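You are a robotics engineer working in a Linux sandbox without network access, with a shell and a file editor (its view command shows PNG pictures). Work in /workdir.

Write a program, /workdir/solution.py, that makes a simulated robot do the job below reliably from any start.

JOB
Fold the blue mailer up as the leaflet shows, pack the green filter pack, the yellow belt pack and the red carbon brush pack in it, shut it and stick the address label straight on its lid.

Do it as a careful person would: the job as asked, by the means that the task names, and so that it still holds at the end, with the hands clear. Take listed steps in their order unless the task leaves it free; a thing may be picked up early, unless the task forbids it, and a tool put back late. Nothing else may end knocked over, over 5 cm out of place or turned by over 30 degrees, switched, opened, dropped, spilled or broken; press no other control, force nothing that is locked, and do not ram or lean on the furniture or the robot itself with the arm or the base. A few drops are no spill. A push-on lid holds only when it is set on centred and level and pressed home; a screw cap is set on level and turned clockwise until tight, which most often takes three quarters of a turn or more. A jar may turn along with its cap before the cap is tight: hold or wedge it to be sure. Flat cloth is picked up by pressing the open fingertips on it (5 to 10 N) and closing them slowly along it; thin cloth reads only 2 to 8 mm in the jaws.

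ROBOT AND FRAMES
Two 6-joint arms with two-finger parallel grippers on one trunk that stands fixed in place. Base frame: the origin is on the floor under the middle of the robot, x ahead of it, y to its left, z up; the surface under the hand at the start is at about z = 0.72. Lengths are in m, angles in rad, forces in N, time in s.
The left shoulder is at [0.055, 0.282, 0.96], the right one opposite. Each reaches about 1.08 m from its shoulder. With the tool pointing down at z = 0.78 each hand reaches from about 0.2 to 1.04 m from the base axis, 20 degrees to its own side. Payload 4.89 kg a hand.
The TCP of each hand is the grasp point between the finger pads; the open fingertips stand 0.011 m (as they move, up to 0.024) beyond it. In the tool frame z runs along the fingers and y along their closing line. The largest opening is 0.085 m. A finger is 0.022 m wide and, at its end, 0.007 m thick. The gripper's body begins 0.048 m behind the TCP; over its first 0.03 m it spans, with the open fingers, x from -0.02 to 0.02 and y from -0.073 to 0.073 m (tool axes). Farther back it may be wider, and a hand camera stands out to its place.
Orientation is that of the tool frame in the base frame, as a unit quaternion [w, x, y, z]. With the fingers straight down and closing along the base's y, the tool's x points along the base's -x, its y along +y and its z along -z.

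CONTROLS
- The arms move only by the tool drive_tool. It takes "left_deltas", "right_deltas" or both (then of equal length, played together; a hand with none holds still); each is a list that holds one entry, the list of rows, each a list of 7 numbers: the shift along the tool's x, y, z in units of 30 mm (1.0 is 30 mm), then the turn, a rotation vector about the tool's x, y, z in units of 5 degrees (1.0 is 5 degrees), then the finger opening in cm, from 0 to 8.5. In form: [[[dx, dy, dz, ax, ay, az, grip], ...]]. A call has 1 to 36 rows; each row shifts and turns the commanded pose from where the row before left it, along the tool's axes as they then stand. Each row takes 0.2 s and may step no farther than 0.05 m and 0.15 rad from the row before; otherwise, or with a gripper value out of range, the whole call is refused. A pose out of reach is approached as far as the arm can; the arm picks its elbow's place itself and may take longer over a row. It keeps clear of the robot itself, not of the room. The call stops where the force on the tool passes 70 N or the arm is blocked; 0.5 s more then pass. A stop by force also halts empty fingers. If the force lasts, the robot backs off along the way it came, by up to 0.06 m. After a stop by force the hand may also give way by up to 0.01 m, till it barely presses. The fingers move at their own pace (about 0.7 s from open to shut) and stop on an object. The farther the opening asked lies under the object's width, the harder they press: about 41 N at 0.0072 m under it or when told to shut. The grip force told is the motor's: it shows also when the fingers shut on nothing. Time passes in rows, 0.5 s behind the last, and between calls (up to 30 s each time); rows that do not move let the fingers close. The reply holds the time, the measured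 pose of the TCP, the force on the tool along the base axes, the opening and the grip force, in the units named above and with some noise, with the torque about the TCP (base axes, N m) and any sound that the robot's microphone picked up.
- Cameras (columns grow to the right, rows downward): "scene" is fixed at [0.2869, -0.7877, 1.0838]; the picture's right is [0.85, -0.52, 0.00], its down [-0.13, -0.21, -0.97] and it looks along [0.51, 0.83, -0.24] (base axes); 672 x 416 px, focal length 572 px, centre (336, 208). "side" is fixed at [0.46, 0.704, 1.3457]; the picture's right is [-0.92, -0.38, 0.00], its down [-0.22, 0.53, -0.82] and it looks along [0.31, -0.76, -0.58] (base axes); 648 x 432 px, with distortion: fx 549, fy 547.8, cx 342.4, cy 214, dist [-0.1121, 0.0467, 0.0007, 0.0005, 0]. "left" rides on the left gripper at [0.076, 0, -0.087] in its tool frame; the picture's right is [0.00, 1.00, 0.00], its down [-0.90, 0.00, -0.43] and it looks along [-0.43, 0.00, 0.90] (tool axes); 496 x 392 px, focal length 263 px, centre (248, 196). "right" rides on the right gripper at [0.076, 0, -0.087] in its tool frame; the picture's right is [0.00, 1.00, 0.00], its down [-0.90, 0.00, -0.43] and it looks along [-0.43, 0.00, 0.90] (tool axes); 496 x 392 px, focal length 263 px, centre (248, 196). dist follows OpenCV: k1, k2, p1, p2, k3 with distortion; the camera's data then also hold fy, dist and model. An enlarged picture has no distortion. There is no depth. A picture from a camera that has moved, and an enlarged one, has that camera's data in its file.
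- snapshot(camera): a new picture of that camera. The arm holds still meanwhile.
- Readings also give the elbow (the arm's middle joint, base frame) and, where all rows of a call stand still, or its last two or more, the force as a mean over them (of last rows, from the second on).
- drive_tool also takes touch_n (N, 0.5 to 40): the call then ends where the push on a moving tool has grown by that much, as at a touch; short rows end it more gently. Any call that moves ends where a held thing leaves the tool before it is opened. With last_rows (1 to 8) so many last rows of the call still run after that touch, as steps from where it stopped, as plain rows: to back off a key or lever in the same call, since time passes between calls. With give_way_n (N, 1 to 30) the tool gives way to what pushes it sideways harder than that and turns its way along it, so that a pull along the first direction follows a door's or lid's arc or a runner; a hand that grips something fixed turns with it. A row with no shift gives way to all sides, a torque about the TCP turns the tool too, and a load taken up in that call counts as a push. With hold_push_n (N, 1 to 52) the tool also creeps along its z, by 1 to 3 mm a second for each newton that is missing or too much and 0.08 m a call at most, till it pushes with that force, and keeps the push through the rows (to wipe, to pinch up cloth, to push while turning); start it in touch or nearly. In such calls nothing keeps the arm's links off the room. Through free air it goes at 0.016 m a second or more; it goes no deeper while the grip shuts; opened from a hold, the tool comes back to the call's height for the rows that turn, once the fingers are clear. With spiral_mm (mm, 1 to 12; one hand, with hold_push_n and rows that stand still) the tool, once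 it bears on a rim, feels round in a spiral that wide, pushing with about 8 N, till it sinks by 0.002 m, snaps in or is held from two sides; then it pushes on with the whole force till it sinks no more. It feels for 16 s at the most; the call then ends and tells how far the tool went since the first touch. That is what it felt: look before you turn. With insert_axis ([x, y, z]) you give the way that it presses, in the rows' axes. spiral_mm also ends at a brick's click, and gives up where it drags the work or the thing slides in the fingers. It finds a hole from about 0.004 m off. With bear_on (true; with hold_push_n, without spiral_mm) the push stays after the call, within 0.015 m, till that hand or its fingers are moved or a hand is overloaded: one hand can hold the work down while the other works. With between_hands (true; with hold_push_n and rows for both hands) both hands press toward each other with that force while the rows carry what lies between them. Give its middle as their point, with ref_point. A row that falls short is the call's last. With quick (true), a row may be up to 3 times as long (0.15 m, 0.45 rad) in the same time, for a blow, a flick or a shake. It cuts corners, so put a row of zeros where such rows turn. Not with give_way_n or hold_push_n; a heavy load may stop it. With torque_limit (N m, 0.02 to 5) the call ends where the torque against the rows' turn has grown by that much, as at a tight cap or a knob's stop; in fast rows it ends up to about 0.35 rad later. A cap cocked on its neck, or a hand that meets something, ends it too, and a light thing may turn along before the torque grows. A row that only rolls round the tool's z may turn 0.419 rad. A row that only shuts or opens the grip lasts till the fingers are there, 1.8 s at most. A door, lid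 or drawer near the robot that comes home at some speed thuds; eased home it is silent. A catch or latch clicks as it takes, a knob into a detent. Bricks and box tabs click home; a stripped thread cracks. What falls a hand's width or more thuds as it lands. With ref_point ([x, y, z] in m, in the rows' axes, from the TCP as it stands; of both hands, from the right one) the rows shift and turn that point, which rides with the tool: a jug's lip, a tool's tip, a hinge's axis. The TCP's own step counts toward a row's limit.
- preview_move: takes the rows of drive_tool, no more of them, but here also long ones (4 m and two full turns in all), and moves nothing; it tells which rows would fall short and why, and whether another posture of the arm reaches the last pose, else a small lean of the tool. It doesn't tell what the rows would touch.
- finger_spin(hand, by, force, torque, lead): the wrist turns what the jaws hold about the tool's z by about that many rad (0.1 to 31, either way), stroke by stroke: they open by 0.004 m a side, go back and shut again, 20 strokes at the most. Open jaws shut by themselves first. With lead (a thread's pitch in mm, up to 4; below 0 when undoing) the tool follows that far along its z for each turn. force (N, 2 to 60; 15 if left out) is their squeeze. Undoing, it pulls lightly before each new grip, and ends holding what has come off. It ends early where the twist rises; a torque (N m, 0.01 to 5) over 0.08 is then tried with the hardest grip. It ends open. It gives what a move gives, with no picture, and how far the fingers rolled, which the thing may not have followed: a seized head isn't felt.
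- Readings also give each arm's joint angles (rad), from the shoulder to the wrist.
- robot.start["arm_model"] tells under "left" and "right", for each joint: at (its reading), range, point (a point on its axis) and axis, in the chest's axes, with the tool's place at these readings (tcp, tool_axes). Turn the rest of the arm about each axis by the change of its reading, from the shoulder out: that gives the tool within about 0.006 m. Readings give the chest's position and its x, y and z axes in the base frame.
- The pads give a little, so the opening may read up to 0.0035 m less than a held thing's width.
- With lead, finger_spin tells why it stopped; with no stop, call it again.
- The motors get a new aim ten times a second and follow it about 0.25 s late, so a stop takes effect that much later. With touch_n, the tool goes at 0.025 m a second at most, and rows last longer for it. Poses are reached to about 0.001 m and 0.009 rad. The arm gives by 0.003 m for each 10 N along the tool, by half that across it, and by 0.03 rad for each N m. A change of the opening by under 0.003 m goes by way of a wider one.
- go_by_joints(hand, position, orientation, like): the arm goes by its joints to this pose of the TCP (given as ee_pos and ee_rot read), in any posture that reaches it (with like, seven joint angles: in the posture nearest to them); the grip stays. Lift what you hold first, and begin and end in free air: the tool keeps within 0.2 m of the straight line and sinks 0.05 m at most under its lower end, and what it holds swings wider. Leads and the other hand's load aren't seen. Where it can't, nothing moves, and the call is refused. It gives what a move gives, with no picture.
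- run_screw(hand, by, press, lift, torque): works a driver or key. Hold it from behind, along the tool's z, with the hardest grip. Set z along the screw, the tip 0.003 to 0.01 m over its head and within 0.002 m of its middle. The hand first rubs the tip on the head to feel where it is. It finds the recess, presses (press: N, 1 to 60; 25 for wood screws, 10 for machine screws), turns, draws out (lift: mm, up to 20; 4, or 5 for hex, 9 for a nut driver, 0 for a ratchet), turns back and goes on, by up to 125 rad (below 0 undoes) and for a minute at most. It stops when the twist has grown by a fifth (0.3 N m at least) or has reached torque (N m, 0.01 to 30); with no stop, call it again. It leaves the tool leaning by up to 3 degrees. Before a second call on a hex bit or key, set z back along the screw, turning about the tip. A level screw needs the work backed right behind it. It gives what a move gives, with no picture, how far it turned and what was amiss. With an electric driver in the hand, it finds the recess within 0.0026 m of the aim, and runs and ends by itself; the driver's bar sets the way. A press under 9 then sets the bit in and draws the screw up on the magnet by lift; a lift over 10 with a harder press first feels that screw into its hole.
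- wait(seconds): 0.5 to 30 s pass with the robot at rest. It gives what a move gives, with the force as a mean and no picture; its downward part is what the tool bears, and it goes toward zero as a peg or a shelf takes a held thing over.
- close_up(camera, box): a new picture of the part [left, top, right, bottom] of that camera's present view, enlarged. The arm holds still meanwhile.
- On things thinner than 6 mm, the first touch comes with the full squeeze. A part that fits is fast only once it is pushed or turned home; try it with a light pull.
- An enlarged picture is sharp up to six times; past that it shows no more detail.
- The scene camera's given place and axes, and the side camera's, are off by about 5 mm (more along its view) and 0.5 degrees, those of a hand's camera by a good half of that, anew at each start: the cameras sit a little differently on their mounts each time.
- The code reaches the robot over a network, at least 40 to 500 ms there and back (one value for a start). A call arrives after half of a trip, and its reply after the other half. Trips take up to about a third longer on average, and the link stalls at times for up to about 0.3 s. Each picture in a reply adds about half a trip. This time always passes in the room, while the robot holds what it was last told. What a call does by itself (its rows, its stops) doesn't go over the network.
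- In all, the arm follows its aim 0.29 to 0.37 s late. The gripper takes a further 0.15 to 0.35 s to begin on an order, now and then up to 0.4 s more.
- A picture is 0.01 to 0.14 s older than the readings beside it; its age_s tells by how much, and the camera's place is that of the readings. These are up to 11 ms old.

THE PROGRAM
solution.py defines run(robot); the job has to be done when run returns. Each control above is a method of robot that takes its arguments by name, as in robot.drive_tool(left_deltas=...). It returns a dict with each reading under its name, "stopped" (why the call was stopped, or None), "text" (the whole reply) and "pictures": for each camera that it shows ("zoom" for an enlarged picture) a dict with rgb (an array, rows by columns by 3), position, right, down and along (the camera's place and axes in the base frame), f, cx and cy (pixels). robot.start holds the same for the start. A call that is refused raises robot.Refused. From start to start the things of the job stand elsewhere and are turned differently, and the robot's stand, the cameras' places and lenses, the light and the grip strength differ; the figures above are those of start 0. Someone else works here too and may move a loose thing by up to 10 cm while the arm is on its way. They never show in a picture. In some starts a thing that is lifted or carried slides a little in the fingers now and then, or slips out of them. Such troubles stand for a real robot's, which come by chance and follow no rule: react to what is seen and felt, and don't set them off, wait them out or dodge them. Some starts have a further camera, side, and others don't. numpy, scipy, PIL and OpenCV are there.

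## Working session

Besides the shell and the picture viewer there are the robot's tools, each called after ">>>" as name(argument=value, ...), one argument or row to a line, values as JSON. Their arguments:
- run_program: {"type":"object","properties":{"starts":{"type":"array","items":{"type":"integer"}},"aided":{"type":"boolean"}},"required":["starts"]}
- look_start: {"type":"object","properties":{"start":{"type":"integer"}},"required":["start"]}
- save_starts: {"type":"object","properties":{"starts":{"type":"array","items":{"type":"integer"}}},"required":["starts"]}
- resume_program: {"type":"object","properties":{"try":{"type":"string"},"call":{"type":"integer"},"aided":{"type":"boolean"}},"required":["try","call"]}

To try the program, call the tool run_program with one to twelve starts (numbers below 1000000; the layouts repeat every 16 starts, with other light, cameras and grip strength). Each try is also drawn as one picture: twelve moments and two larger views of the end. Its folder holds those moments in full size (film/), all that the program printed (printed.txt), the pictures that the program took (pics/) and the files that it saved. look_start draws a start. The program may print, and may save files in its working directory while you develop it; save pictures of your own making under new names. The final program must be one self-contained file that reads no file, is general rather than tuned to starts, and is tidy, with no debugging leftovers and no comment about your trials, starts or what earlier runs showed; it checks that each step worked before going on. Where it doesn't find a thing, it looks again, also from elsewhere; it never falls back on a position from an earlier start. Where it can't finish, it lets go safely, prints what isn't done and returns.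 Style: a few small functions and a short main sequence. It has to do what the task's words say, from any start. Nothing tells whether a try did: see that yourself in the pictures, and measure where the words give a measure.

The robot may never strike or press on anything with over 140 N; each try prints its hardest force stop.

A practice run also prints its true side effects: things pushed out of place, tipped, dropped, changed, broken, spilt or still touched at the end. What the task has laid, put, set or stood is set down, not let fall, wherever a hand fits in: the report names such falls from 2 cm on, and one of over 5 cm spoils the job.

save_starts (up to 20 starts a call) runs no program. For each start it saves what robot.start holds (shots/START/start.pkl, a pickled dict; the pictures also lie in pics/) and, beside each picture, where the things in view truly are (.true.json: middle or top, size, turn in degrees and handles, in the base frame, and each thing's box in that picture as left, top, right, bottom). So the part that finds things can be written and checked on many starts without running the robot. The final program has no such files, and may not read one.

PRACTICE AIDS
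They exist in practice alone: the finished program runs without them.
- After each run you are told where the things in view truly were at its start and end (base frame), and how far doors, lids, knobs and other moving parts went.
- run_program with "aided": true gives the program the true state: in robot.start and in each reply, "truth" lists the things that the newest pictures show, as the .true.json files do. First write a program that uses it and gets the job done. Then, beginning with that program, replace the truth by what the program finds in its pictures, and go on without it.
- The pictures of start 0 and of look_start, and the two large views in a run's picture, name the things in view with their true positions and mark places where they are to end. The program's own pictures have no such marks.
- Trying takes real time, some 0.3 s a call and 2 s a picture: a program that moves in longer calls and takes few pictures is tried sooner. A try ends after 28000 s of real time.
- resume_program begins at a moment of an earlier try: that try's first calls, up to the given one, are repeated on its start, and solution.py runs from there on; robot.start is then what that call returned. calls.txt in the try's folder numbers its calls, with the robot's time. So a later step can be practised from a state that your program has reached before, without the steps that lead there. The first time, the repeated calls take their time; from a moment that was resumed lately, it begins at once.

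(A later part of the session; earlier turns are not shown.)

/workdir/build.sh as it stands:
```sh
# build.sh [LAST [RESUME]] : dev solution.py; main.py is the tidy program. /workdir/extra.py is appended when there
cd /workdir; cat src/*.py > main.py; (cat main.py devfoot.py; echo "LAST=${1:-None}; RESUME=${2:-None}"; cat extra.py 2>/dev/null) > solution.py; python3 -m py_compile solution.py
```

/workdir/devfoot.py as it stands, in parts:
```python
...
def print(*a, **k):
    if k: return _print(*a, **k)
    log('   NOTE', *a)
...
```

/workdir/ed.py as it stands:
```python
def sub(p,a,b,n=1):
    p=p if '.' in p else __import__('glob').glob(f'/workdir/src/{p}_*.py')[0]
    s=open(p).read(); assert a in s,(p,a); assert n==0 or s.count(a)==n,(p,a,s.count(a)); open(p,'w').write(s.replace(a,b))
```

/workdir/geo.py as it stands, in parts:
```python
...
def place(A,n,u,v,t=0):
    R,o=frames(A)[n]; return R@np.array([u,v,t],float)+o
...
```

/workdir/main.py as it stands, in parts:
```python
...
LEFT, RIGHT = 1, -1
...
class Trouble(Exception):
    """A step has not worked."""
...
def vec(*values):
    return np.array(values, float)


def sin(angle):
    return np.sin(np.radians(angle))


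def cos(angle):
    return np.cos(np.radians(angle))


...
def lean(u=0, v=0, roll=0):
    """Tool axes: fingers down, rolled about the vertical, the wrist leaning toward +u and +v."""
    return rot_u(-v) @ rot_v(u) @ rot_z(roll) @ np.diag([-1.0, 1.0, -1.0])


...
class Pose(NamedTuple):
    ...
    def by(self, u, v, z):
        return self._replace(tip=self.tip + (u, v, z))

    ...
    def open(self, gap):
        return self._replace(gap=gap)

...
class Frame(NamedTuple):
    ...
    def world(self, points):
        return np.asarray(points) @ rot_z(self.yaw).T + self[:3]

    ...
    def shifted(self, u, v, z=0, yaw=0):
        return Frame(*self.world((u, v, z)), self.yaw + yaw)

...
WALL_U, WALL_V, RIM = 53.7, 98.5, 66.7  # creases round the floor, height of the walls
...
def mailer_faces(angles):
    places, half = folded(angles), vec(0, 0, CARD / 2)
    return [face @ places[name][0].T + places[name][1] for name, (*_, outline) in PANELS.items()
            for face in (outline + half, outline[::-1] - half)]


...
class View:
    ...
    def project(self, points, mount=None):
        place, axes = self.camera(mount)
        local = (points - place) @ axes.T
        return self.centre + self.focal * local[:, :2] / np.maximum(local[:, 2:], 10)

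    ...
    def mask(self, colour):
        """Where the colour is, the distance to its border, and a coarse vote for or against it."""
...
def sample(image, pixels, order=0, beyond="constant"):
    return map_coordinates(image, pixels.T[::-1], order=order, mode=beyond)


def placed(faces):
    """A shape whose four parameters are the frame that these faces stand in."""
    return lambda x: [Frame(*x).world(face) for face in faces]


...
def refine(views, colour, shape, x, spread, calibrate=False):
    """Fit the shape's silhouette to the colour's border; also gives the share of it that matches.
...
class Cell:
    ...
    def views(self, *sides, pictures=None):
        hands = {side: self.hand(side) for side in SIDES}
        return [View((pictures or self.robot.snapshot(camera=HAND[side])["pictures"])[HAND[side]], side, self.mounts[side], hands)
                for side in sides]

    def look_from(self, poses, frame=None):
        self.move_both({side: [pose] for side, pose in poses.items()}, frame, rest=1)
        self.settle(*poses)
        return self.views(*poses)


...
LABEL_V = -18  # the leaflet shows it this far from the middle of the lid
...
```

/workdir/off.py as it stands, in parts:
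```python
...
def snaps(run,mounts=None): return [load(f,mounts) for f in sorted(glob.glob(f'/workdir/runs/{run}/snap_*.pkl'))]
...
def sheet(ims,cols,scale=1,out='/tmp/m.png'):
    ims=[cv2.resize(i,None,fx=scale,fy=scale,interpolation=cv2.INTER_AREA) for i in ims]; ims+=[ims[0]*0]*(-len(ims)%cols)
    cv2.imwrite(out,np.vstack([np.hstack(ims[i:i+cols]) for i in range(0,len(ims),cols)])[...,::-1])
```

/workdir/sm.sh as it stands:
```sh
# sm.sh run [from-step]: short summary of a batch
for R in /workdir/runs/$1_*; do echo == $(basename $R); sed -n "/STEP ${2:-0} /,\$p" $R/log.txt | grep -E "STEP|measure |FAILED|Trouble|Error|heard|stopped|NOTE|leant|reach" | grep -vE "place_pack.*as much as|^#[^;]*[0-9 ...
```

```bash
cd /workdir && cat t_lab.py; cat off.py; ls runs/067_start4 | head -100 | tr '\n' ' '
```

```text
exec(open('off.py').read())
def held(place,height):
    hinge=vec(-11.7,0,0.5)
    return lambda x:[place.world(hinge+(Frame(x[0],x[1],0,x[2]).world(flat_face(*LABEL))-hinge*(1,0,0))@rot_v(x[3]).T+(0,0,height))]
ims=[]
for run in sys.argv[1:]:
  for d in snaps(run):
    if 'lay_label' in d['tag']:
        c=d['cell']; v=d['view'](); place=c.box.shifted(0,LABEL_V,RIM-0.5); sh=held(place,60)
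        _,x=climb([v],'white',sh,(0,0,0,40),(2,2,2,3)); x,m=refine([v],'white',sh,x,(8,8,8,8))
        t=[t for t in d['truth'] if t['name']=='address label']
        print(run,d['n'],x,round(m,2),place.local(np.array(t[0]['centre'])*1000) if t else 0,place.local(sh(x)[0].mean(0)),t[0]['yaw']+90-place.yaw,t[0].get('tilt'))
        ims.append(overlay(v,sh(x))[150:,:700])
sheet(ims,4,0.55)
"""offline access to snapshots: views(run_dir) -> list of (n, tag, View, snap)"""
import sys, pickle, glob, os, time, numpy as np
exec(open('/workdir/main.py').read())
src=open('/workdir/devfoot.py').read(); exec(src[src.index('def short'):src.index('class Spy')]); exec(src[src.index('def state'):src.index('def run')])
exec(open('/workdir/extra.py').read().split('_measure=')[0])
np.set_printoptions(precision=1, suppress=True, linewidth=200)
def load(f,mounts=None):
    d=pickle.load(open(f,'rb')); c=Cell.__new__(Cell); c.__dict__.update(unplain(d['state'])); c.reading=d['reading']
    if mounts: c.mounts=mounts
    side=1 if d['camera']=='left' else -1; d['cell']=c
    d['view']=lambda:c.views(side,pictures={d['camera']:d['picture']})[0]; d['n']=int(f[-7:-4]); return d
def snaps(run,mounts=None): return [load(f,mounts) for f in sorted(glob.glob(f'/workdir/runs/{run}/snap_*.pkl'))]
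def pairs(S,key='measure'): return [(a,b) for a,b in zip(S,S[1:]) if b['n']==a['n']+1 and key in a['tag'] and a['camera']=='left' and b['camera']=='right']
class Tr:
    def __init__(s,*ds):
        s.n=0; s.T={t['name']:{**t,'n':0} for d in ds for t in d['truth'] or []}
def overlay(view,faces,col=(255,255,0)):
    im=(view.rgb*255).astype('u1').copy(); im[view.seen==0]//=2
    P=view.project(view.outline(faces)@np.vstack(faces))
    for p in P: cv2.circle(im,(int(p[0]),int(p[1])),1,col,-1)
    return im
def sheet(ims,cols,scale=1,out='/tmp/m.png'):
    ims=[cv2.resize(i,None,fx=scale,fy=scale,interpolation=cv2.INTER_AREA) for i in ims]; ims+=[ims[0]*0]*(-len(ims)%cols)
    cv2.imwrite(out,np.vstack([np.hstack(ims[i:i+cols]) for i in range(0,len(ims),cols)])[...,::-1])
calls.txt film film.png log.txt marks.pkl pics printed.txt snap_002.pkl snap_003.pkl snap_005.pkl snap_006.pkl snap_008.pkl snap_009.pkl snap_011.pkl snap_012.pkl snap_018.pkl snap_019.pkl snap_021.pkl snap_022.pkl snap_025.pkl snap_026.pkl snap_032.pkl snap_033.pkl snap_035.pkl snap_036.pkl snap_039.pkl snap_040.pkl snap_042.pkl snap_043.pkl snap_054.pkl snap_055.pkl snap_057.pkl snap_058.pkl snap_072.pkl snap_073.pkl snap_075.pkl snap_076.pkl snap_088.pkl snap_089.pkl snap_091.pkl snap_092.pkl snap_103.pkl snap_104.pkl snap_106.pkl snap_107.pkl snap_118.pkl snap_119.pkl snap_121.pkl snap_122.pkl snap_140.pkl snap_141.pkl snap_143.pkl snap_144.pkl snap_160.pkl snap_161.pkl snap_163.pkl snap_164.pkl snap_180.pkl snap_181.pkl snap_183.pkl snap_184.pkl snap_187.pkl snap_189.pkl snap_192.pkl snap_197.pkl snap_202.pkl snap_207.pkl snap_209.pkl snap_212.pkl snap_217.pkl snap_222.pkl snap_227.pkl snap_229.pkl snap_232.pkl snap_237.pkl snap_242.pkl snap_244.pkl snap_245.pkl snap_247.pkl snap_248.pkl snap_256.pkl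 snap_257.pkl snap_259.pkl snap_260.pkl snap_269.pkl snap_270.pkl snap_272.pkl snap_273.pkl snap_283.pkl snap_284.pkl snap_286.pkl snap_287.pkl snap_297.pkl snap_298.pkl snap_300.pkl snap_301.pkl snap_306.pkl snap_307.pkl snap_309.pkl snap_310.pkl 
```

```bash
cd /workdir && cat > t_lab2.py <<'EOF'
exec(open('off.py').read())
ims=[]
for run in sys.argv[1:]:
  for d in snaps(run):
    if 'lay_label' in d['tag']:
        c=d['cell']; v=d['view'](); place=c.box.shifted(0,LABEL_V,RIM-0.5)
        pts=place.world([(-11.7+r*cos(45),w,60-r*sin(45)) for r in (5,15,25) for w in (-10,10,30)])
        px=v.project(pts)
        print(run,d['n'],sample(v.mask('white')[0],px).mean(),sample(v.seen,px).mean())
        im=(v.rgb*255).astype('u1').copy(); im[v.seen==0]//=2
        for p in px: cv2.circle(im,(int(p[0]),int(p[1])),4,(255,0,0),-1)
        ims.append(im)
sheet(ims,4,0.4)
EOF
./build.sh; python3 t_lab2.py 067_start4 067_start1 067_start3
```

```text
067_start4 339 1.0 1.0
067_start4 341 1.0 1.0
067_start1 336 1.0 1.0
067_start1 338 1.0 1.0
```

View /tmp/m.png

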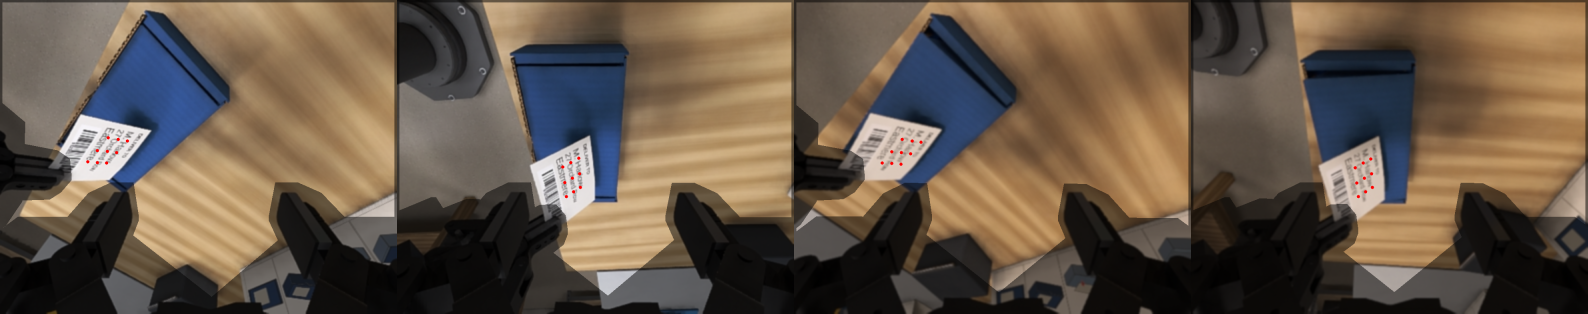

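```bash
cd /workdir && python3 - <<'EOF'
from ed import sub
sub('i','''    cell.look_from({LEFT: Pose(vec(60, 95, 125), lean(0, 10, -45), 85)}, place)
    cell.look_from({LEFT: Pose(vec(25, 60, 130), lean(0, 10, -90), 85)}, place)
''','''    view, = cell.look_from({LEFT: Pose(vec(25, 60, 130), lean(0, 10, -90), 85)}, place)
    hanging = place.world([(along - 12, v, 60 - along) for along in (4, 11, 18) for v in (-10, 10, 30)])
    if sample(view.mask("white")[0], view.project(hanging)).mean() < 0.5:
        raise Trouble("the label is not in the fingers")
''')
sub('e','''    cell.look_from({side: tip.by(0, 0, 50) for side, tip in tips.items()})
''','''    views = cell.look_from({side: tip.by(0, 0, 50) for side, tip in tips.items()})
    if refine(views, "blue", placed(mailer_faces({})), cell.box, (3, 3, 0.5, 1))[1] < 0.35:
        raise Trouble("the blank has been moved")
''')
EOF
./build.sh
```

```text
(no output)
```

>>> run_program(
  starts=[18,21,22,23],
  aided=true,
)

```text
start 18: the program ran to its end; ended at 580 s after 238 calls; force stops 0; side effects: none; picture: runs/069_start18/film.png
truly, at the start (base frame, m): blue mailer middle [0.745, 0.058, 0.721], turned -127.0 degrees; green filter pack middle [0.79, 0.37, 0.729], turned 119.0 degrees; blue mailer inside top [0.748, 0.055, 0.723], turned -127.0 degrees; yellow belt pack middle [0.92, 0.256, 0.728], turned 121.0 degrees; red carbon brush pack middle [1.009, 0.125, 0.729], turned -59.0 degrees; address label middle [0.83, -0.299, 0.795], turned -95.0 degrees; blue mailer right inner wall middle [0.625, -0.101, 0.721], turned to 0.0 degrees (shut 90.0, open 0.0); blue mailer right wall top middle [0.646, -0.074, 0.721], turned to 0.0 degrees (shut 90.0, open 0.0); blue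 mailer right back ear middle [0.74, -0.087, 0.721], turned to 0.0 degrees (shut 90.0, open 0.0); blue mailer right outer wall middle [0.667, -0.046, 0.721], turned to -0.0 degrees (shut 90.0, open 0.0); blue mailer right lid wing middle [0.813, -0.132, 0.721], turned to 0.0 degrees (shut 90.0, open 0.0); blue mailer right front ear middle [0.607, 0.013, 0.721], turned to -0.0 degrees (shut 90.0, open 0.0); label feeder middle [0.878, -0.303, 0.757], turned -95.0 degrees; blue mailer back wall middle [0.813, 0.006, 0.721], turned to -0.0 degrees (shut 90.0, open 0.0); blue mailer lid middle [0.879, -0.044, 0.721], turned to -0.0 degrees (shut 90.0, open 0.0); blue mailer left front ear middle [0.75, 0.202, 0.721], turned to -0.0 degrees (shut 90.0, open 0.0)
truly, at the end (base frame, m): blue mailer middle [0.702, 0.06, 0.721], turned -98.0 degrees; green filter pack middle [0.79, 0.37, 0.729], turned 119.0 degrees; blue mailer inside top [0.706, 0.06, 0.723], turned -98.0 degrees; yellow belt pack middle [0.92, 0.256, 0.728], turned 121.0 degrees; red carbon brush pack middle [1.009, 0.125, 0.729], turned -59.0 degrees; address label middle [0.83, -0.299, 0.795], turned -95.0 degrees; blue mailer right lid wing middle [0.738, -0.056, 0.837], turned to 0.6 degrees (shut 90.0, open 0.0); blue mailer left lid wing middle [0.771, 0.162, 0.837], turned to 0.1 degrees (shut 90.0, open 0.0); blue mailer left inner wall middle [0.725, 0.212, 0.791], turned to 0.7 degrees (shut 90.0, open 0.0); blue mailer tuck flap middle [0.754, 0.053, 0.916], turned to 0.9 degrees (shut 90.0, open 0.0); blue mailer right wall top middle [0.688, -0.034, 0.785], turned to 88.4 degrees (shut 90.0, open 0.0); blue mailer left wall top middle [0.725, 0.212, 0.756], turned to 58.7 degrees (shut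 90.0, open 0.0); blue mailer right outer wall middle [0.688, -0.037, 0.753], turned to 89.6 degrees (shut 90.0, open 0.0); blue mailer right front ear middle [0.659, -0.029, 0.751], turned to 89.5 degrees (shut 90.0, open 0.0); blue mailer left front ear middle [0.687, 0.159, 0.751], turned to 89.0 degrees (shut 90.0, open 0.0); blue mailer right inner wall middle [0.689, -0.03, 0.754], turned to 91.0 degrees (shut 90.0, open 0.0)
truly, parts that move: blue mailer right inner wall turns from 90 (shut) to 0 (open) degrees: 0 at the start, 0 to 110.7 on the way, 91 at the end; blue mailer right wall top turns from 90 (shut) to 0 (open) degrees: 0 at the start, -0.4 to 89.4 on the way, 88.4 at the end; blue mailer right back ear turns from 90 (shut) to 0 (open) degrees: 0 at the start, -32.9 to 157.9 on the way, 89.5 at the end; blue mailer right outer wall turns from 90 (shut) to 0 (open) degrees: -0 at the start, -0 to 90.4 on the way, 89.6 at the end; blue mailer right lid wing turns from 90 (shut) to 0 (open) degrees: 0 at the start, 0 to 1.2 on the way, 0.6 at the end; blue mailer right front ear turns from 90 (shut) to 0 (open) degrees: -0 at the start, -51 to 164.4 on the way, 89.5 at the end; blue mailer back wall turns from 90 (shut) to 0 (open) degrees: -0 at the start, -0 to 149.5 on the way, 90.5 at the end; blue mailer lid turns from 90 (shut) to 0 (open) degrees: -0 at the start, -0.4 to 8.6 on the way, -0.3 at the end
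failed at 8 lock the left wall

start 21: the program ran to its end; ended at 616 s after 246 calls; force stops 0; side effects: none; picture: runs/069_start21/film.png
truly, at the start (base frame, m): blue mailer middle [0.717, -0.102, 0.721], turned -90.0 degrees; green filter pack middle [0.909, 0.164, 0.729], turned 133.0 degrees; blue mailer inside top [0.721, -0.102, 0.723], turned -90.0 degrees; yellow belt pack middle [0.662, 0.253, 0.728], turned 48.0 degrees; red carbon brush pack middle [0.968, 0.061, 0.729], turned -178.0 degrees; address label middle [0.852, -0.356, 0.795], turned -53.0 degrees; blue mailer left inner wall middle [0.716, 0.097, 0.721], turned to 0.0 degrees (shut 90.0, open 0.0); blue mailer right front ear middle [0.634, -0.221, 0.721], turned to -0.0 degrees (shut 90.0, open 0.0); blue mailer left wall top middle [0.716, 0.063, 0.721], turned to 0.0 degrees (shut 90.0, open 0.0); blue mailer right inner wall middle [0.718, -0.301, 0.721], turned to 0.0 degrees (shut 90.0, open 0.0); blue mailer right wall top middle [0.718, -0.267, 0.721], turned to 0.0 degrees (shut 90.0, open 0.0); blue mailer right outer wall middle [0.718, -0.232, 0.721], turned to -0.0 degrees (shut 90.0, open 0.0); blue mailer left front ear middle [0.633, 0.016, 0.721], turned to -0.0 degrees (shut 90.0, open 0.0); blue mailer left outer wall middle [0.716, 0.028, 0.721], turned to -0.0 degrees (shut 90.0, open 0.0); blue mailer front wall middle [0.632, -0.103, 0.721], turned to 0.0 degrees (shut 90.0, open 0.0); blue mailer left back ear middle [0.8, 0.017, 0.721], turned to 0.0 degrees (shut 90.0, open 0.0)
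truly, at the end (base frame, m): blue mailer middle [0.669, 0.018, 0.721], turned -69.0 degrees; green filter pack middle [0.909, 0.164, 0.729], turned 133.0 degrees; blue mailer inside top [0.673, 0.019, 0.723], turned -69.0 degrees; yellow belt pack middle [0.657, 0.281, 0.728], turned 20.0 degrees; red carbon brush pack middle [0.969, 0.062, 0.729], turned -179.0 degrees; address label middle [0.852, -0.356, 0.795], turned -53.0 degrees; blue mailer right lid wing middle [0.773, -0.06, 0.835], turned to 0.2 degrees (shut 90.0, open 0.0); blue mailer right inner wall middle [0.725, -0.127, 0.79], turned to 1.7 degrees (shut 90.0, open 0.0); blue mailer left lid wing middle [0.694, 0.146, 0.835], turned to 0.9 degrees (shut 90.0, open 0.0); blue mailer tuck flap middle [0.743, 0.047, 0.914], turned to 0.9 degrees (shut 90.0, open 0.0); blue mailer right wall top middle [0.724, -0.125, 0.756], turned to 55.1 degrees (shut 90.0, open 0.0); blue mailer right front ear middle [0.675, -0.082, 0.752], turned to 88.7 degrees (shut 90.0, open 0.0); blue mailer left front ear middle [0.607, 0.094, 0.752], turned to 92.6 degrees (shut 90.0, open 0.0); blue mailer right back ear middle [0.736, -0.059, 0.755], turned to 86.7 degrees (shut 90.0, open 0.0); blue mailer right outer wall middle [0.714, -0.099, 0.737], turned to 29.6 degrees (shut 90.0, open 0.0); blue mailer left back ear middle [0.667, 0.119, 0.755], turned to 89.2 degrees (shut 90.0, open 0.0)
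truly, parts that move: blue mailer left inner wall turns from 90 (shut) to 0 (open) degrees: 0 at the start, -0.2 to 0 on the way, 0 at the end; blue mailer right front ear turns from 90 (shut) to 0 (open) degrees: -0 at the start, -50.3 to 167.3 on the way, 88.7 at the end; blue mailer left wall top turns from 90 (shut) to 0 (open) degrees: 0 at the start, 0 to 0.9 on the way, 0.9 at the end; blue mailer right inner wall turns from 90 (shut) to 0 (open) degrees: 0 at the start, 0 to 12.1 on the way, 1.7 at the end; blue mailer right wall top turns from 90 (shut) to 0 (open) degrees: 0 at the start, -0.3 to 103.1 on the way, 55.1 at the end; blue mailer right outer wall turns from 90 (shut) to 0 (open) degrees: -0 at the start, -0 to 67.9 on the way, 29.6 at the end; blue mailer left front ear turns from 90 (shut) to 0 (open) degrees: -0 at the start, -50.3 to 164.9 on the way, 92.6 at the end; blue mailer left outer wall turns from 90 (shut) to 0 (open) degrees: -0 at the start, -0.1 to 9.4 on the way, 0.7 at the end
failed at 7 lock the right wall

start 22: the program ran to its end; ended at 783 s after 343 calls; force stops 0; side effects: none; picture: runs/069_start22/film.png
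truly, at the start (base frame, m): blue mailer middle [0.751, 0.047, 0.721], turned -128.0 degrees; green filter pack middle [0.637, 0.298, 0.729], turned 144.0 degrees; blue mailer inside top [0.754, 0.045, 0.723], turned -128.0 degrees; yellow belt pack middle [0.864, 0.362, 0.728], turned -3.0 degrees; red carbon brush pack middle [0.935, 0.282, 0.729], turned 52.0 degrees; address label middle [0.854, -0.286, 0.795], turned -69.0 degrees; blue mailer right inner wall middle [0.628, -0.11, 0.721], turned to 0.0 degrees (shut 90.0, open 0.0); blue mailer right wall top middle [0.649, -0.083, 0.721], turned to 0.0 degrees (shut 90.0, open 0.0); blue mailer right outer wall middle [0.671, -0.055, 0.721], turned to -0.0 degrees (shut 90.0, open 0.0); blue mailer right front ear middle [0.612, 0.005, 0.721], turned to -0.0 degrees (shut 90.0, open 0.0); blue mailer left front ear middle [0.758, 0.192, 0.721], turned to -0.0 degrees (shut 90.0, open 0.0); blue mailer right back ear middle [0.744, -0.098, 0.721], turned to 0.0 degrees (shut 90.0, open 0.0); blue mailer left inner wall middle [0.874, 0.204, 0.721], turned to 0.0 degrees (shut 90.0, open 0.0); blue mailer right lid wing middle [0.816, -0.143, 0.721], turned to 0.0 degrees (shut 90.0, open 0.0); blue mailer left wall top middle [0.853, 0.177, 0.721], turned to 0.0 degrees (shut 90.0, open 0.0); blue mailer front wall middle [0.684, 0.099, 0.721], turned to 0.0 degrees (shut 90.0, open 0.0)
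truly, at the end (base frame, m): blue mailer middle [0.66, -0.012, 0.721], turned -95.0 degrees; green filter pack middle [0.659, -0.066, 0.732], turned 174.0 degrees; blue mailer inside top [0.664, -0.012, 0.723], turned -95.0 degrees; yellow belt pack middle [0.666, 0.046, 0.731], turned -4.0 degrees; red carbon brush pack middle [0.663, -0.007, 0.732], turned -5.0 degrees; address label middle [0.662, -0.03, 0.784], turned -95.0 degrees; blue mailer right wall top middle [0.652, -0.107, 0.784], turned to 91.0 degrees (shut 90.0, open 0.0); blue mailer left wall top middle [0.667, 0.083, 0.785], turned to 88.2 degrees (shut 90.0, open 0.0); blue mailer right front ear middle [0.622, -0.104, 0.752], turned to 89.5 degrees (shut 90.0, open 0.0); blue mailer right lid wing middle [0.655, -0.098, 0.759], turned to 92.3 degrees (shut 90.0, open 0.0); blue mailer left lid wing middle [0.668, 0.075, 0.759], turned to 89.1 degrees (shut 90.0, open 0.0); blue mailer right outer wall middle [0.652, -0.11, 0.753], turned to 89.6 degrees (shut 90.0, open 0.0); blue mailer left front ear middle [0.637, 0.085, 0.752], turned to 89.5 degrees (shut 90.0, open 0.0); blue mailer left outer wall middle [0.668, 0.086, 0.753], turned to 89.6 degrees (shut 90.0, open 0.0); blue mailer right inner wall middle [0.653, -0.103, 0.753], turned to 88.3 degrees (shut 90.0, open 0.0); blue mailer left inner wall middle [0.667, 0.079, 0.754], turned to 91.1 degrees (shut 90.0, open 0.0)
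truly, parts that move: blue mailer right inner wall turns from 90 (shut) to 0 (open) degrees: 0 at the start, 0 to 109.8 on the way, 88.3 at the end; blue mailer right wall top turns from 90 (shut) to 0 (open) degrees: 0 at the start, -0.4 to 92.5 on the way, 91 at the end; blue mailer right outer wall turns from 90 (shut) to 0 (open) degrees: -0 at the start, -0.1 to 90.4 on the way, 89.6 at the end; blue mailer right front ear turns from 90 (shut) to 0 (open) degrees: -0 at the start, -34.3 to 165.3 on the way, 89.5 at the end; blue mailer left front ear turns from 90 (shut) to 0 (open) degrees: -0 at the start, -34.3 to 165.2 on the way, 89.5 at the end; blue mailer right back ear turns from 90 (shut) to 0 (open) degrees: 0 at the start, -29.2 to 157.4 on the way, 89.5 at the end; blue mailer left inner wall turns from 90 (shut) to 0 (open) degrees: 0 at the start, 0 to 109 on the way, 91.1 at the end; blue mailer right lid wing turns from 90 (shut) to 0 (open) degrees: 0 at the start, 0 to 164.6 on the way, 92.3 at the end

start 23: the program ran to its end; ended at 891 s after 327 calls; force stops 0; side effects: none; picture: runs/069_start23/film.png
truly, at the start (base frame, m): blue mailer middle [0.695, 0.059, 0.721], turned -80.0 degrees; green filter pack middle [0.721, 0.403, 0.729], turned 17.0 degrees; blue mailer inside top [0.699, 0.06, 0.723], turned -80.0 degrees; yellow belt pack middle [0.847, 0.412, 0.728], turned 10.0 degrees; red carbon brush pack middle [0.782, 0.307, 0.729], turned 155.0 degrees; address label middle [0.69, -0.246, 0.795], turned -77.0 degrees; label feeder middle [0.737, -0.235, 0.757], turned -77.0 degrees; blue mailer right front ear middle [0.633, -0.072, 0.721], turned to -0.0 degrees (shut 90.0, open 0.0);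 blue mailer right inner wall middle [0.729, -0.137, 0.721], turned to 0.0 degrees (shut 90.0, open 0.0); blue mailer right wall top middle [0.723, -0.103, 0.721], turned to 0.0 degrees (shut 90.0, open 0.0); blue mailer right outer wall middle [0.717, -0.069, 0.721], turned to -0.0 degrees (shut 90.0, open 0.0); blue mailer right back ear middle [0.798, -0.043, 0.721], turned to 0.0 degrees (shut 90.0, open 0.0); blue mailer front wall middle [0.612, 0.045, 0.721], turned to 0.0 degrees (shut 90.0, open 0.0); blue mailer left inner wall middle [0.661, 0.255, 0.721], turned to 0.0 degrees (shut 90.0, open 0.0); blue mailer left wall top middle [0.667, 0.222, 0.721], turned to 0.0 degrees (shut 90.0, open 0.0); blue mailer back wall middle [0.779, 0.074, 0.721], turned to -0.0 degrees (shut 90.0, open 0.0)
truly, at the end (base frame, m): blue mailer middle [0.605, 0.113, 0.721], turned -92.0 degrees; green filter pack middle [0.606, 0.057, 0.732], turned -3.0 degrees; blue mailer inside top [0.609, 0.113, 0.723], turned -92.0 degrees; yellow belt pack middle [0.608, 0.121, 0.731], turned -2.0 degrees; red carbon brush pack middle [0.608, 0.176, 0.732], turned 179.0 degrees; address label middle [0.603, 0.096, 0.784], turned -92.0 degrees; blue mailer right wall top middle [0.602, 0.018, 0.784], turned to 91.8 degrees (shut 90.0, open 0.0); blue mailer left wall top middle [0.608, 0.208, 0.785], turned to 89.9 degrees (shut 90.0, open 0.0); blue mailer right front ear middle [0.571, 0.019, 0.752], turned to 89.5 degrees (shut 90.0, open 0.0); blue mailer left front ear middle [0.577, 0.209, 0.752], turned to 89.5 degrees (shut 90.0, open 0.0); blue mailer right lid wing middle [0.604, 0.028, 0.759], turned to 93.8 degrees (shut 90.0, open 0.0); blue mailer right outer wall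 middle [0.602, 0.015, 0.753], turned to 89.6 degrees (shut 90.0, open 0.0); blue mailer left lid wing middle [0.609, 0.199, 0.759], turned to 93.8 degrees (shut 90.0, open 0.0); blue mailer left outer wall middle [0.608, 0.212, 0.753], turned to 89.6 degrees (shut 90.0, open 0.0); blue mailer right inner wall middle [0.602, 0.022, 0.753], turned to 87.5 degrees (shut 90.0, open 0.0); blue mailer left inner wall middle [0.608, 0.205, 0.754], turned to 89.4 degrees (shut 90.0, open 0.0)
truly, parts that move: blue mailer right front ear turns from 90 (shut) to 0 (open) degrees: -0 at the start, -43.5 to 166.1 on the way, 89.5 at the end; blue mailer right inner wall turns from 90 (shut) to 0 (open) degrees: 0 at the start, 0 to 109.9 on the way, 87.5 at the end; blue mailer right wall top turns from 90 (shut) to 0 (open) degrees: 0 at the start, -0.3 to 94 on the way, 91.8 at the end; blue mailer right outer wall turns from 90 (shut) to 0 (open) degrees: -0 at the start, -0 to 90.5 on the way, 89.6 at the end; blue mailer right back ear turns from 90 (shut) to 0 (open) degrees: 0 at the start, -33.5 to 156.7 on the way, 89.5 at the end; blue mailer front wall turns from 90 (shut) to 0 (open) degrees: 0 at the start, 0 to 150.9 on the way, 89.1 at the end; blue mailer left inner wall turns from 90 (shut) to 0 (open) degrees: 0 at the start, 0 to 109.6 on the way, 89.4 at the end; blue mailer left wall top turns from 90 (shut) to 0 (open) degrees: 0 at the start, 0 to 97 on the way, 89.9 at the end
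```

```bash
cd /workdir; W=190 ./sm.sh 069
```

```text
== 069_start18
S0S1 0.95 moved [21.9 1.1] -10.8 ERR [0.2 0.5] 0.0 | 
 0.95 moved [18. -0.4] -8.0 ERR [0.4 0.2] -0.4 | 
S2 0.90 moved [ 3. -0.9] 0.9 ERR [-0.3 0.4] -0.2 F=89/88 LFE=-22/-23 RFE=-23/-23 | 
S3 0.82 moved [ 2.1 -4.2] -2.7 ERR [ 0.1 -0.1] -0.1 F=89/88 B=41/40 | 
S4 0.85 moved [-1.5 0.3] 0.3 ERR [-0.5 0.3] 0.0 F=86/86 B=87/86 LBE=-14/-12 RBE=-14/-13 | 
S5 0.89 moved [-1.8 0.2] -0.1 ERR [0.3 0. ] 0.1 F=90/89 LFE=89/91 B=74/74 LBE=90/89 | 
S6 0.91 moved [-0.4 -0.1] 0.0 ERR [-0.2 0. ] 0.1 F=90/89 RFE=88/92 B=75/74 RBE=89/89 | 
S7#138 t=331 lock_side>seat_side:892 R[ -5.8 -95. 67.5] F[-4.8 -1.1 27.6] g0.0 heard: click, click
 0.91 moved [ 0.1 -0.9] -0.1 ERR [-0.3 -0.1] 0.1 F=90/90 B=84/83 RO=90/90 RT=90/84 RI=90/95 | 
S8 NOTE Trouble: the side wall does not fold flat
 0.88 moved [1.7 0.9] -0.2 ERR [-0.1 0.3] 0.1 F=90/90 B=91/91 LO=46/-99 LT=-21/49 LI=68/1 | 
 0.87 moved [-0.3 -2.5] -0.1 ERR [ 0.6 -0.2] -0.4 F=92/91 B=90/91 LO=38/-99 LT=-24/56 LI=76/1 | 
 NOTE Trouble: the left outer crease stands at 38 degrees
 0.87 moved [ 0.3 -0.1] 0.0 ERR [ 0.3 -0.2] -0.4 F=91/91 B=91/91 LO=37/-99 LT=-19/56 LI=71/1 | 
 0.86 moved [-0.4 0.2] -0.0 ERR [-0.3 -0.5] 0.1 F=90/91 B=90/91 LO=37/-99 LT=-23/59 LI=78/1 | 
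 NOTE Trouble: the left outer crease stands at 37 degrees
 0.87 moved [-0.2 0.1] 0.0 ERR [-0.1 -0.6] 0.1 F=91/91 B=90/91 LO=36/-99 LT=-23/59 LI=78/1 | 
FAILED Traceback (most recent call last):
 if not any(attempt(cell, step, expected) for _ in range(TRIES)): raise Trouble('gave up')
<run_path>.Trouble: gave up
== 069_start21
S0S1 0.94 moved [ 14.5 -15.4] -0.1 ERR [ 0.7 -0.3] 0.0 | 
 0.94 moved [ 8. -7.2] 0.1 ERR [ 0.4 -0.4] 0.2 | 
S2 0.91 moved [ 2.5 -0.7] 0.8 ERR [-0.2 -0. ] 0.0 F=89/89 LFE=-23/-23 RFE=-23/-23 | 
S3 0.89 moved [ 3.6 -0.5] -0.1 ERR [-0.8 0.2] 0.1 F=89/89 B=-0/0 | 
 NOTE Trouble: the back crease stands at -0 degrees
 0.88 moved [-0.2 -0. ] 0.0 ERR [-0.7 0.2] 0.1 F=89/89 B=-0/0 | 
 0.84 moved [ 3.4 -2.7] -3.6 ERR [-1.3 0.5] 0.0 F=89/88 B=41/41 | 
S4 0.85 moved [-1.9 0.2] 0.3 ERR [-0.4 0.3] 0.5 F=86/86 B=88/87 LBE=-15/-13 RBE=-15/-14 | 
S5 0.88 moved [ 0.8 -1. ] 0.1 ERR [-0.3 0.3] 0.4 F=90/89 LFE=89/93 B=75/75 LBE=89/90 | 
S6 0.90 moved [ 0.3 -0.1] 0.1 ERR [-0.6 0.4] 0.3 F=90/89 RFE=88/94 B=75/74 RBE=89/88 | 
S7 NOTE Trouble: the side wall does not fold flat
 NOTE matches [np.float64(0.74), np.float64(0.89)]
 0.89 moved [17.2 39.5] 18.1 ERR [-0.9 0.4] -0.1 F=89/89 B=84/83 RO=45/40 RT=-24/62 RI=84/2 | 
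 0.88 moved [-0.4 0.7] 0.1 ERR [-0.5 -0.3] 0.2 F=90/89 B=81/80 RO=36/30 RT=-22/58 RI=77/2 | 
 NOTE Trouble: the right outer crease stands at 36 degrees
 0.88 moved [-0.3 -0. ] -0.0 ERR [-0.2 -0.3] 0.2 F=90/89 B=81/80 RO=36/30 RT=-22/58 RI=78/2 | 
 0.85 moved [0.7 1.3] 0.3 ERR [-0.5 -0.6] -0.1 F=89/89 B=82/81 RO=35/30 RT=-9/55 RI=62/2 | 
 NOTE Trouble: the right outer crease stands at 35 degrees
 0.86 moved [-0.1 -0. ] -0.0 ERR [-0.5 -0.6] -0.1 F=90/89 B=82/81 RO=36/30 RT=-19/55 RI=71/2 | 
FAILED Traceback (most recent call last):
 if not any(attempt(cell, step, expected) for _ in range(TRIES)): raise Trouble('gave up')
<run_path>.Trouble: gave up
== 069_start22
S0S1 0.93 moved [25.1 14.2] -10.7 ERR [ 0.1 -0.8] 0.3 | 
 0.93 moved [17.6 4.8] -6.9 ERR [ 0.4 -0. ] -0.1 | 
S2 0.87 moved [ 1.8 -0.4] 0.6 ERR [-0.8 -0.7] 0.2 F=86/86 LFE=-14/-14 RFE=-14/-14 | 
S3 0.79 moved [ 4.6 -6.1] -3.4 ERR [-1.3 -0.6] -0.0 F=86/85 B=41/40 | 
S4 0.84 moved [-0.8 0.1] 0.1 ERR [-1.5 -0.7] -0.1 F=85/85 B=86/85 LBE=-11/-10 RBE=-12/-10 | 
S5 0.88 moved [ 0.5 -0.8] -0.2 ERR [-0.9 -0.9] 0.1 F=87/86 LFE=89/93 B=73/72 LBE=87/87 | 
S6 0.91 moved [1.3 0.3] -0.3 ERR [-0.3 -0.1] 0.4 F=87/86 RFE=88/92 B=73/73 RBE=89/88 | 
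S7#136 t=322 lock_side>seat_side:892 R[ -4.5 -93.5 67.3] F[-5.7 -0.2 27.2] g0.0 heard: click, click
 0.88 moved [-0.4 1.6] -0.5 ERR [-0.9 -0.8] 0.0 F=90/90 B=83/82 RO=90/90 RT=90/83 RI=90/96 | 
S8#157 t=380 lock_side>pinch_side:882 L[-4.9 94.1 32. ] F[-2.4 -0.3 21. ] g9.5 heard: click, click
 0.92 moved [ 0.2 -1.3] -0.1 ERR [-1.1 -0.5] 0.2 F=90/90 B=90/89 LO=89/90 LT=90/88 LI=90/91 | 
S9 0.91 moved [0. 0.] -0.0 ERR [-1.1 -0.5] 0.2 F=90/90 B=90/89 | 
S10 0.93 moved [ 0.9 -0.6] -0.4 ERR [-1. 0.2] 0.6 F=90/90 B=90/91 LWg=86/88 | 
S11 0.89 moved [ 0.4 -0.8] 0.1 ERR [-0.3 0. ] 0.2 F=90/90 B=90/91 RWg=92/92 | 
S12 0.92 moved [ 1.9 -0.7] 0.6 ERR [-1.2 0.8] 0.2 F=90/90 B=84/84 LBE=80/89 T=76/75 L=1/0 | 
S13 0.82 moved [0.3 1. ] -0.2 ERR [-1.4 -1.2] 0.1 F=89/90 B=92/91 T=92/-99 L=72/73 | 
S14 0.79 moved [0.3 0.3] -0.0 ERR [-1.7 -1.5] 0.1 F=89/89 B=92/91 T=88/-99 L=87/91 | 
S15S16S17== 069_start23
S0S1 0.94 moved [ 24.8 -11.6] 4.7 ERR [-0.1 0.2] 0.0 | 
 0.94 moved [13.8 -4.2] 3.3 ERR [-0.2 0.4] -0.1 | 
S2#45 t=90 attempt>fold_front:758 L[65.7 24.6 9.4] F[-2.7 -3.7 26.7] g68.9 R[-148.5 -48.9 -8.7] F[ 0.5 -0. 0.5] g0.4 right hand out of reach, approached as far as the arm can: row 16 (row 16: 
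 0.90 moved [ 1.7 -0.5] 0.5 ERR [0.2 0.9] 0.1 F=89/88 LFE=-20/-20 RFE=-19/-20 | 
S3 0.82 moved [ 3.3 -6.9] -3.0 ERR [-0.2 0.7] 0.2 F=88/87 B=41/41 | 
S4 0.84 moved [-1.7 0.6] 0.4 ERR [-0.5 0. ] 0.0 F=86/85 B=88/87 LBE=-14/-13 RBE=-15/-13 | 
S5 0.88 moved [ 1.5 -1.7] -0.2 ERR [0.1 0.8] 0.3 F=89/88 LFE=89/93 B=75/74 LBE=87/88 | 
S6 0.90 moved [1.2 1.2] -0.3 ERR [-0.2 0.6] 0.6 F=89/88 RFE=80/95 B=76/76 RBE=90/89 | 
S7#133 t=367 lock_side>pinch_side:882 R[ -6. -95. 33.7] F[-4.4 -1.5 24.8] g9.6 heard: click, click
 0.89 moved [-0.7 0.8] -0.4 ERR [-0.4 -0.2] 0.0 F=90/89 B=85/84 RO=90/90 RT=90/88 RI=90/92 | 
S8#157 t=443 lock_side>pinch_side:882 L[-6.5 94.9 33.7] F[-4.2 -5.1 24.6] g9.5 R[-53.4 -48.4 33.2] F[ 2.2 5.9 -0.1] g2.7 heard: click, click
 0.88 moved [ 0.3 -2.4] -0.1 ERR [-0.6 0.1] 0.1 F=90/90 B=91/90 LO=88/90 LT=90/90 LI=90/-99 | 
S9 0.89 moved [ 0.4 -0.1] -0.0 ERR [-0. 0.3] 0.1 F=91/90 B=91/90 | 
S10 0.87 moved [-1.3 0.3] -0.2 ERR [-0.8 0.9] 0.4 F=91/90 B=90/91 LWg=91/94 | 
S11 0.89 moved [1.1 0. ] 0.4 ERR [-0.9 1. ] -0.0 F=90/90 B=90/91 RWg=92/94 | 
S12 0.89 moved [2.7 0.1] 1.0 ERR [-0.6 1. ] 0.1 F=91/90 B=83/84 LBE=81/89 T=76/74 L=1/-0 | 
S13 0.81 moved [1. 0.9] -0.3 ERR [-0.6 0.2] 0.1 F=89/90 B=92/91 T=92/-99 L=72/73 | 
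S14 0.82 moved [-0.2 0. ] -0.0 ERR [-0.4 0.1] 0.1 F=89/89 B=92/91 T=88/-99 L=88/91 | 
S15S16S17
```

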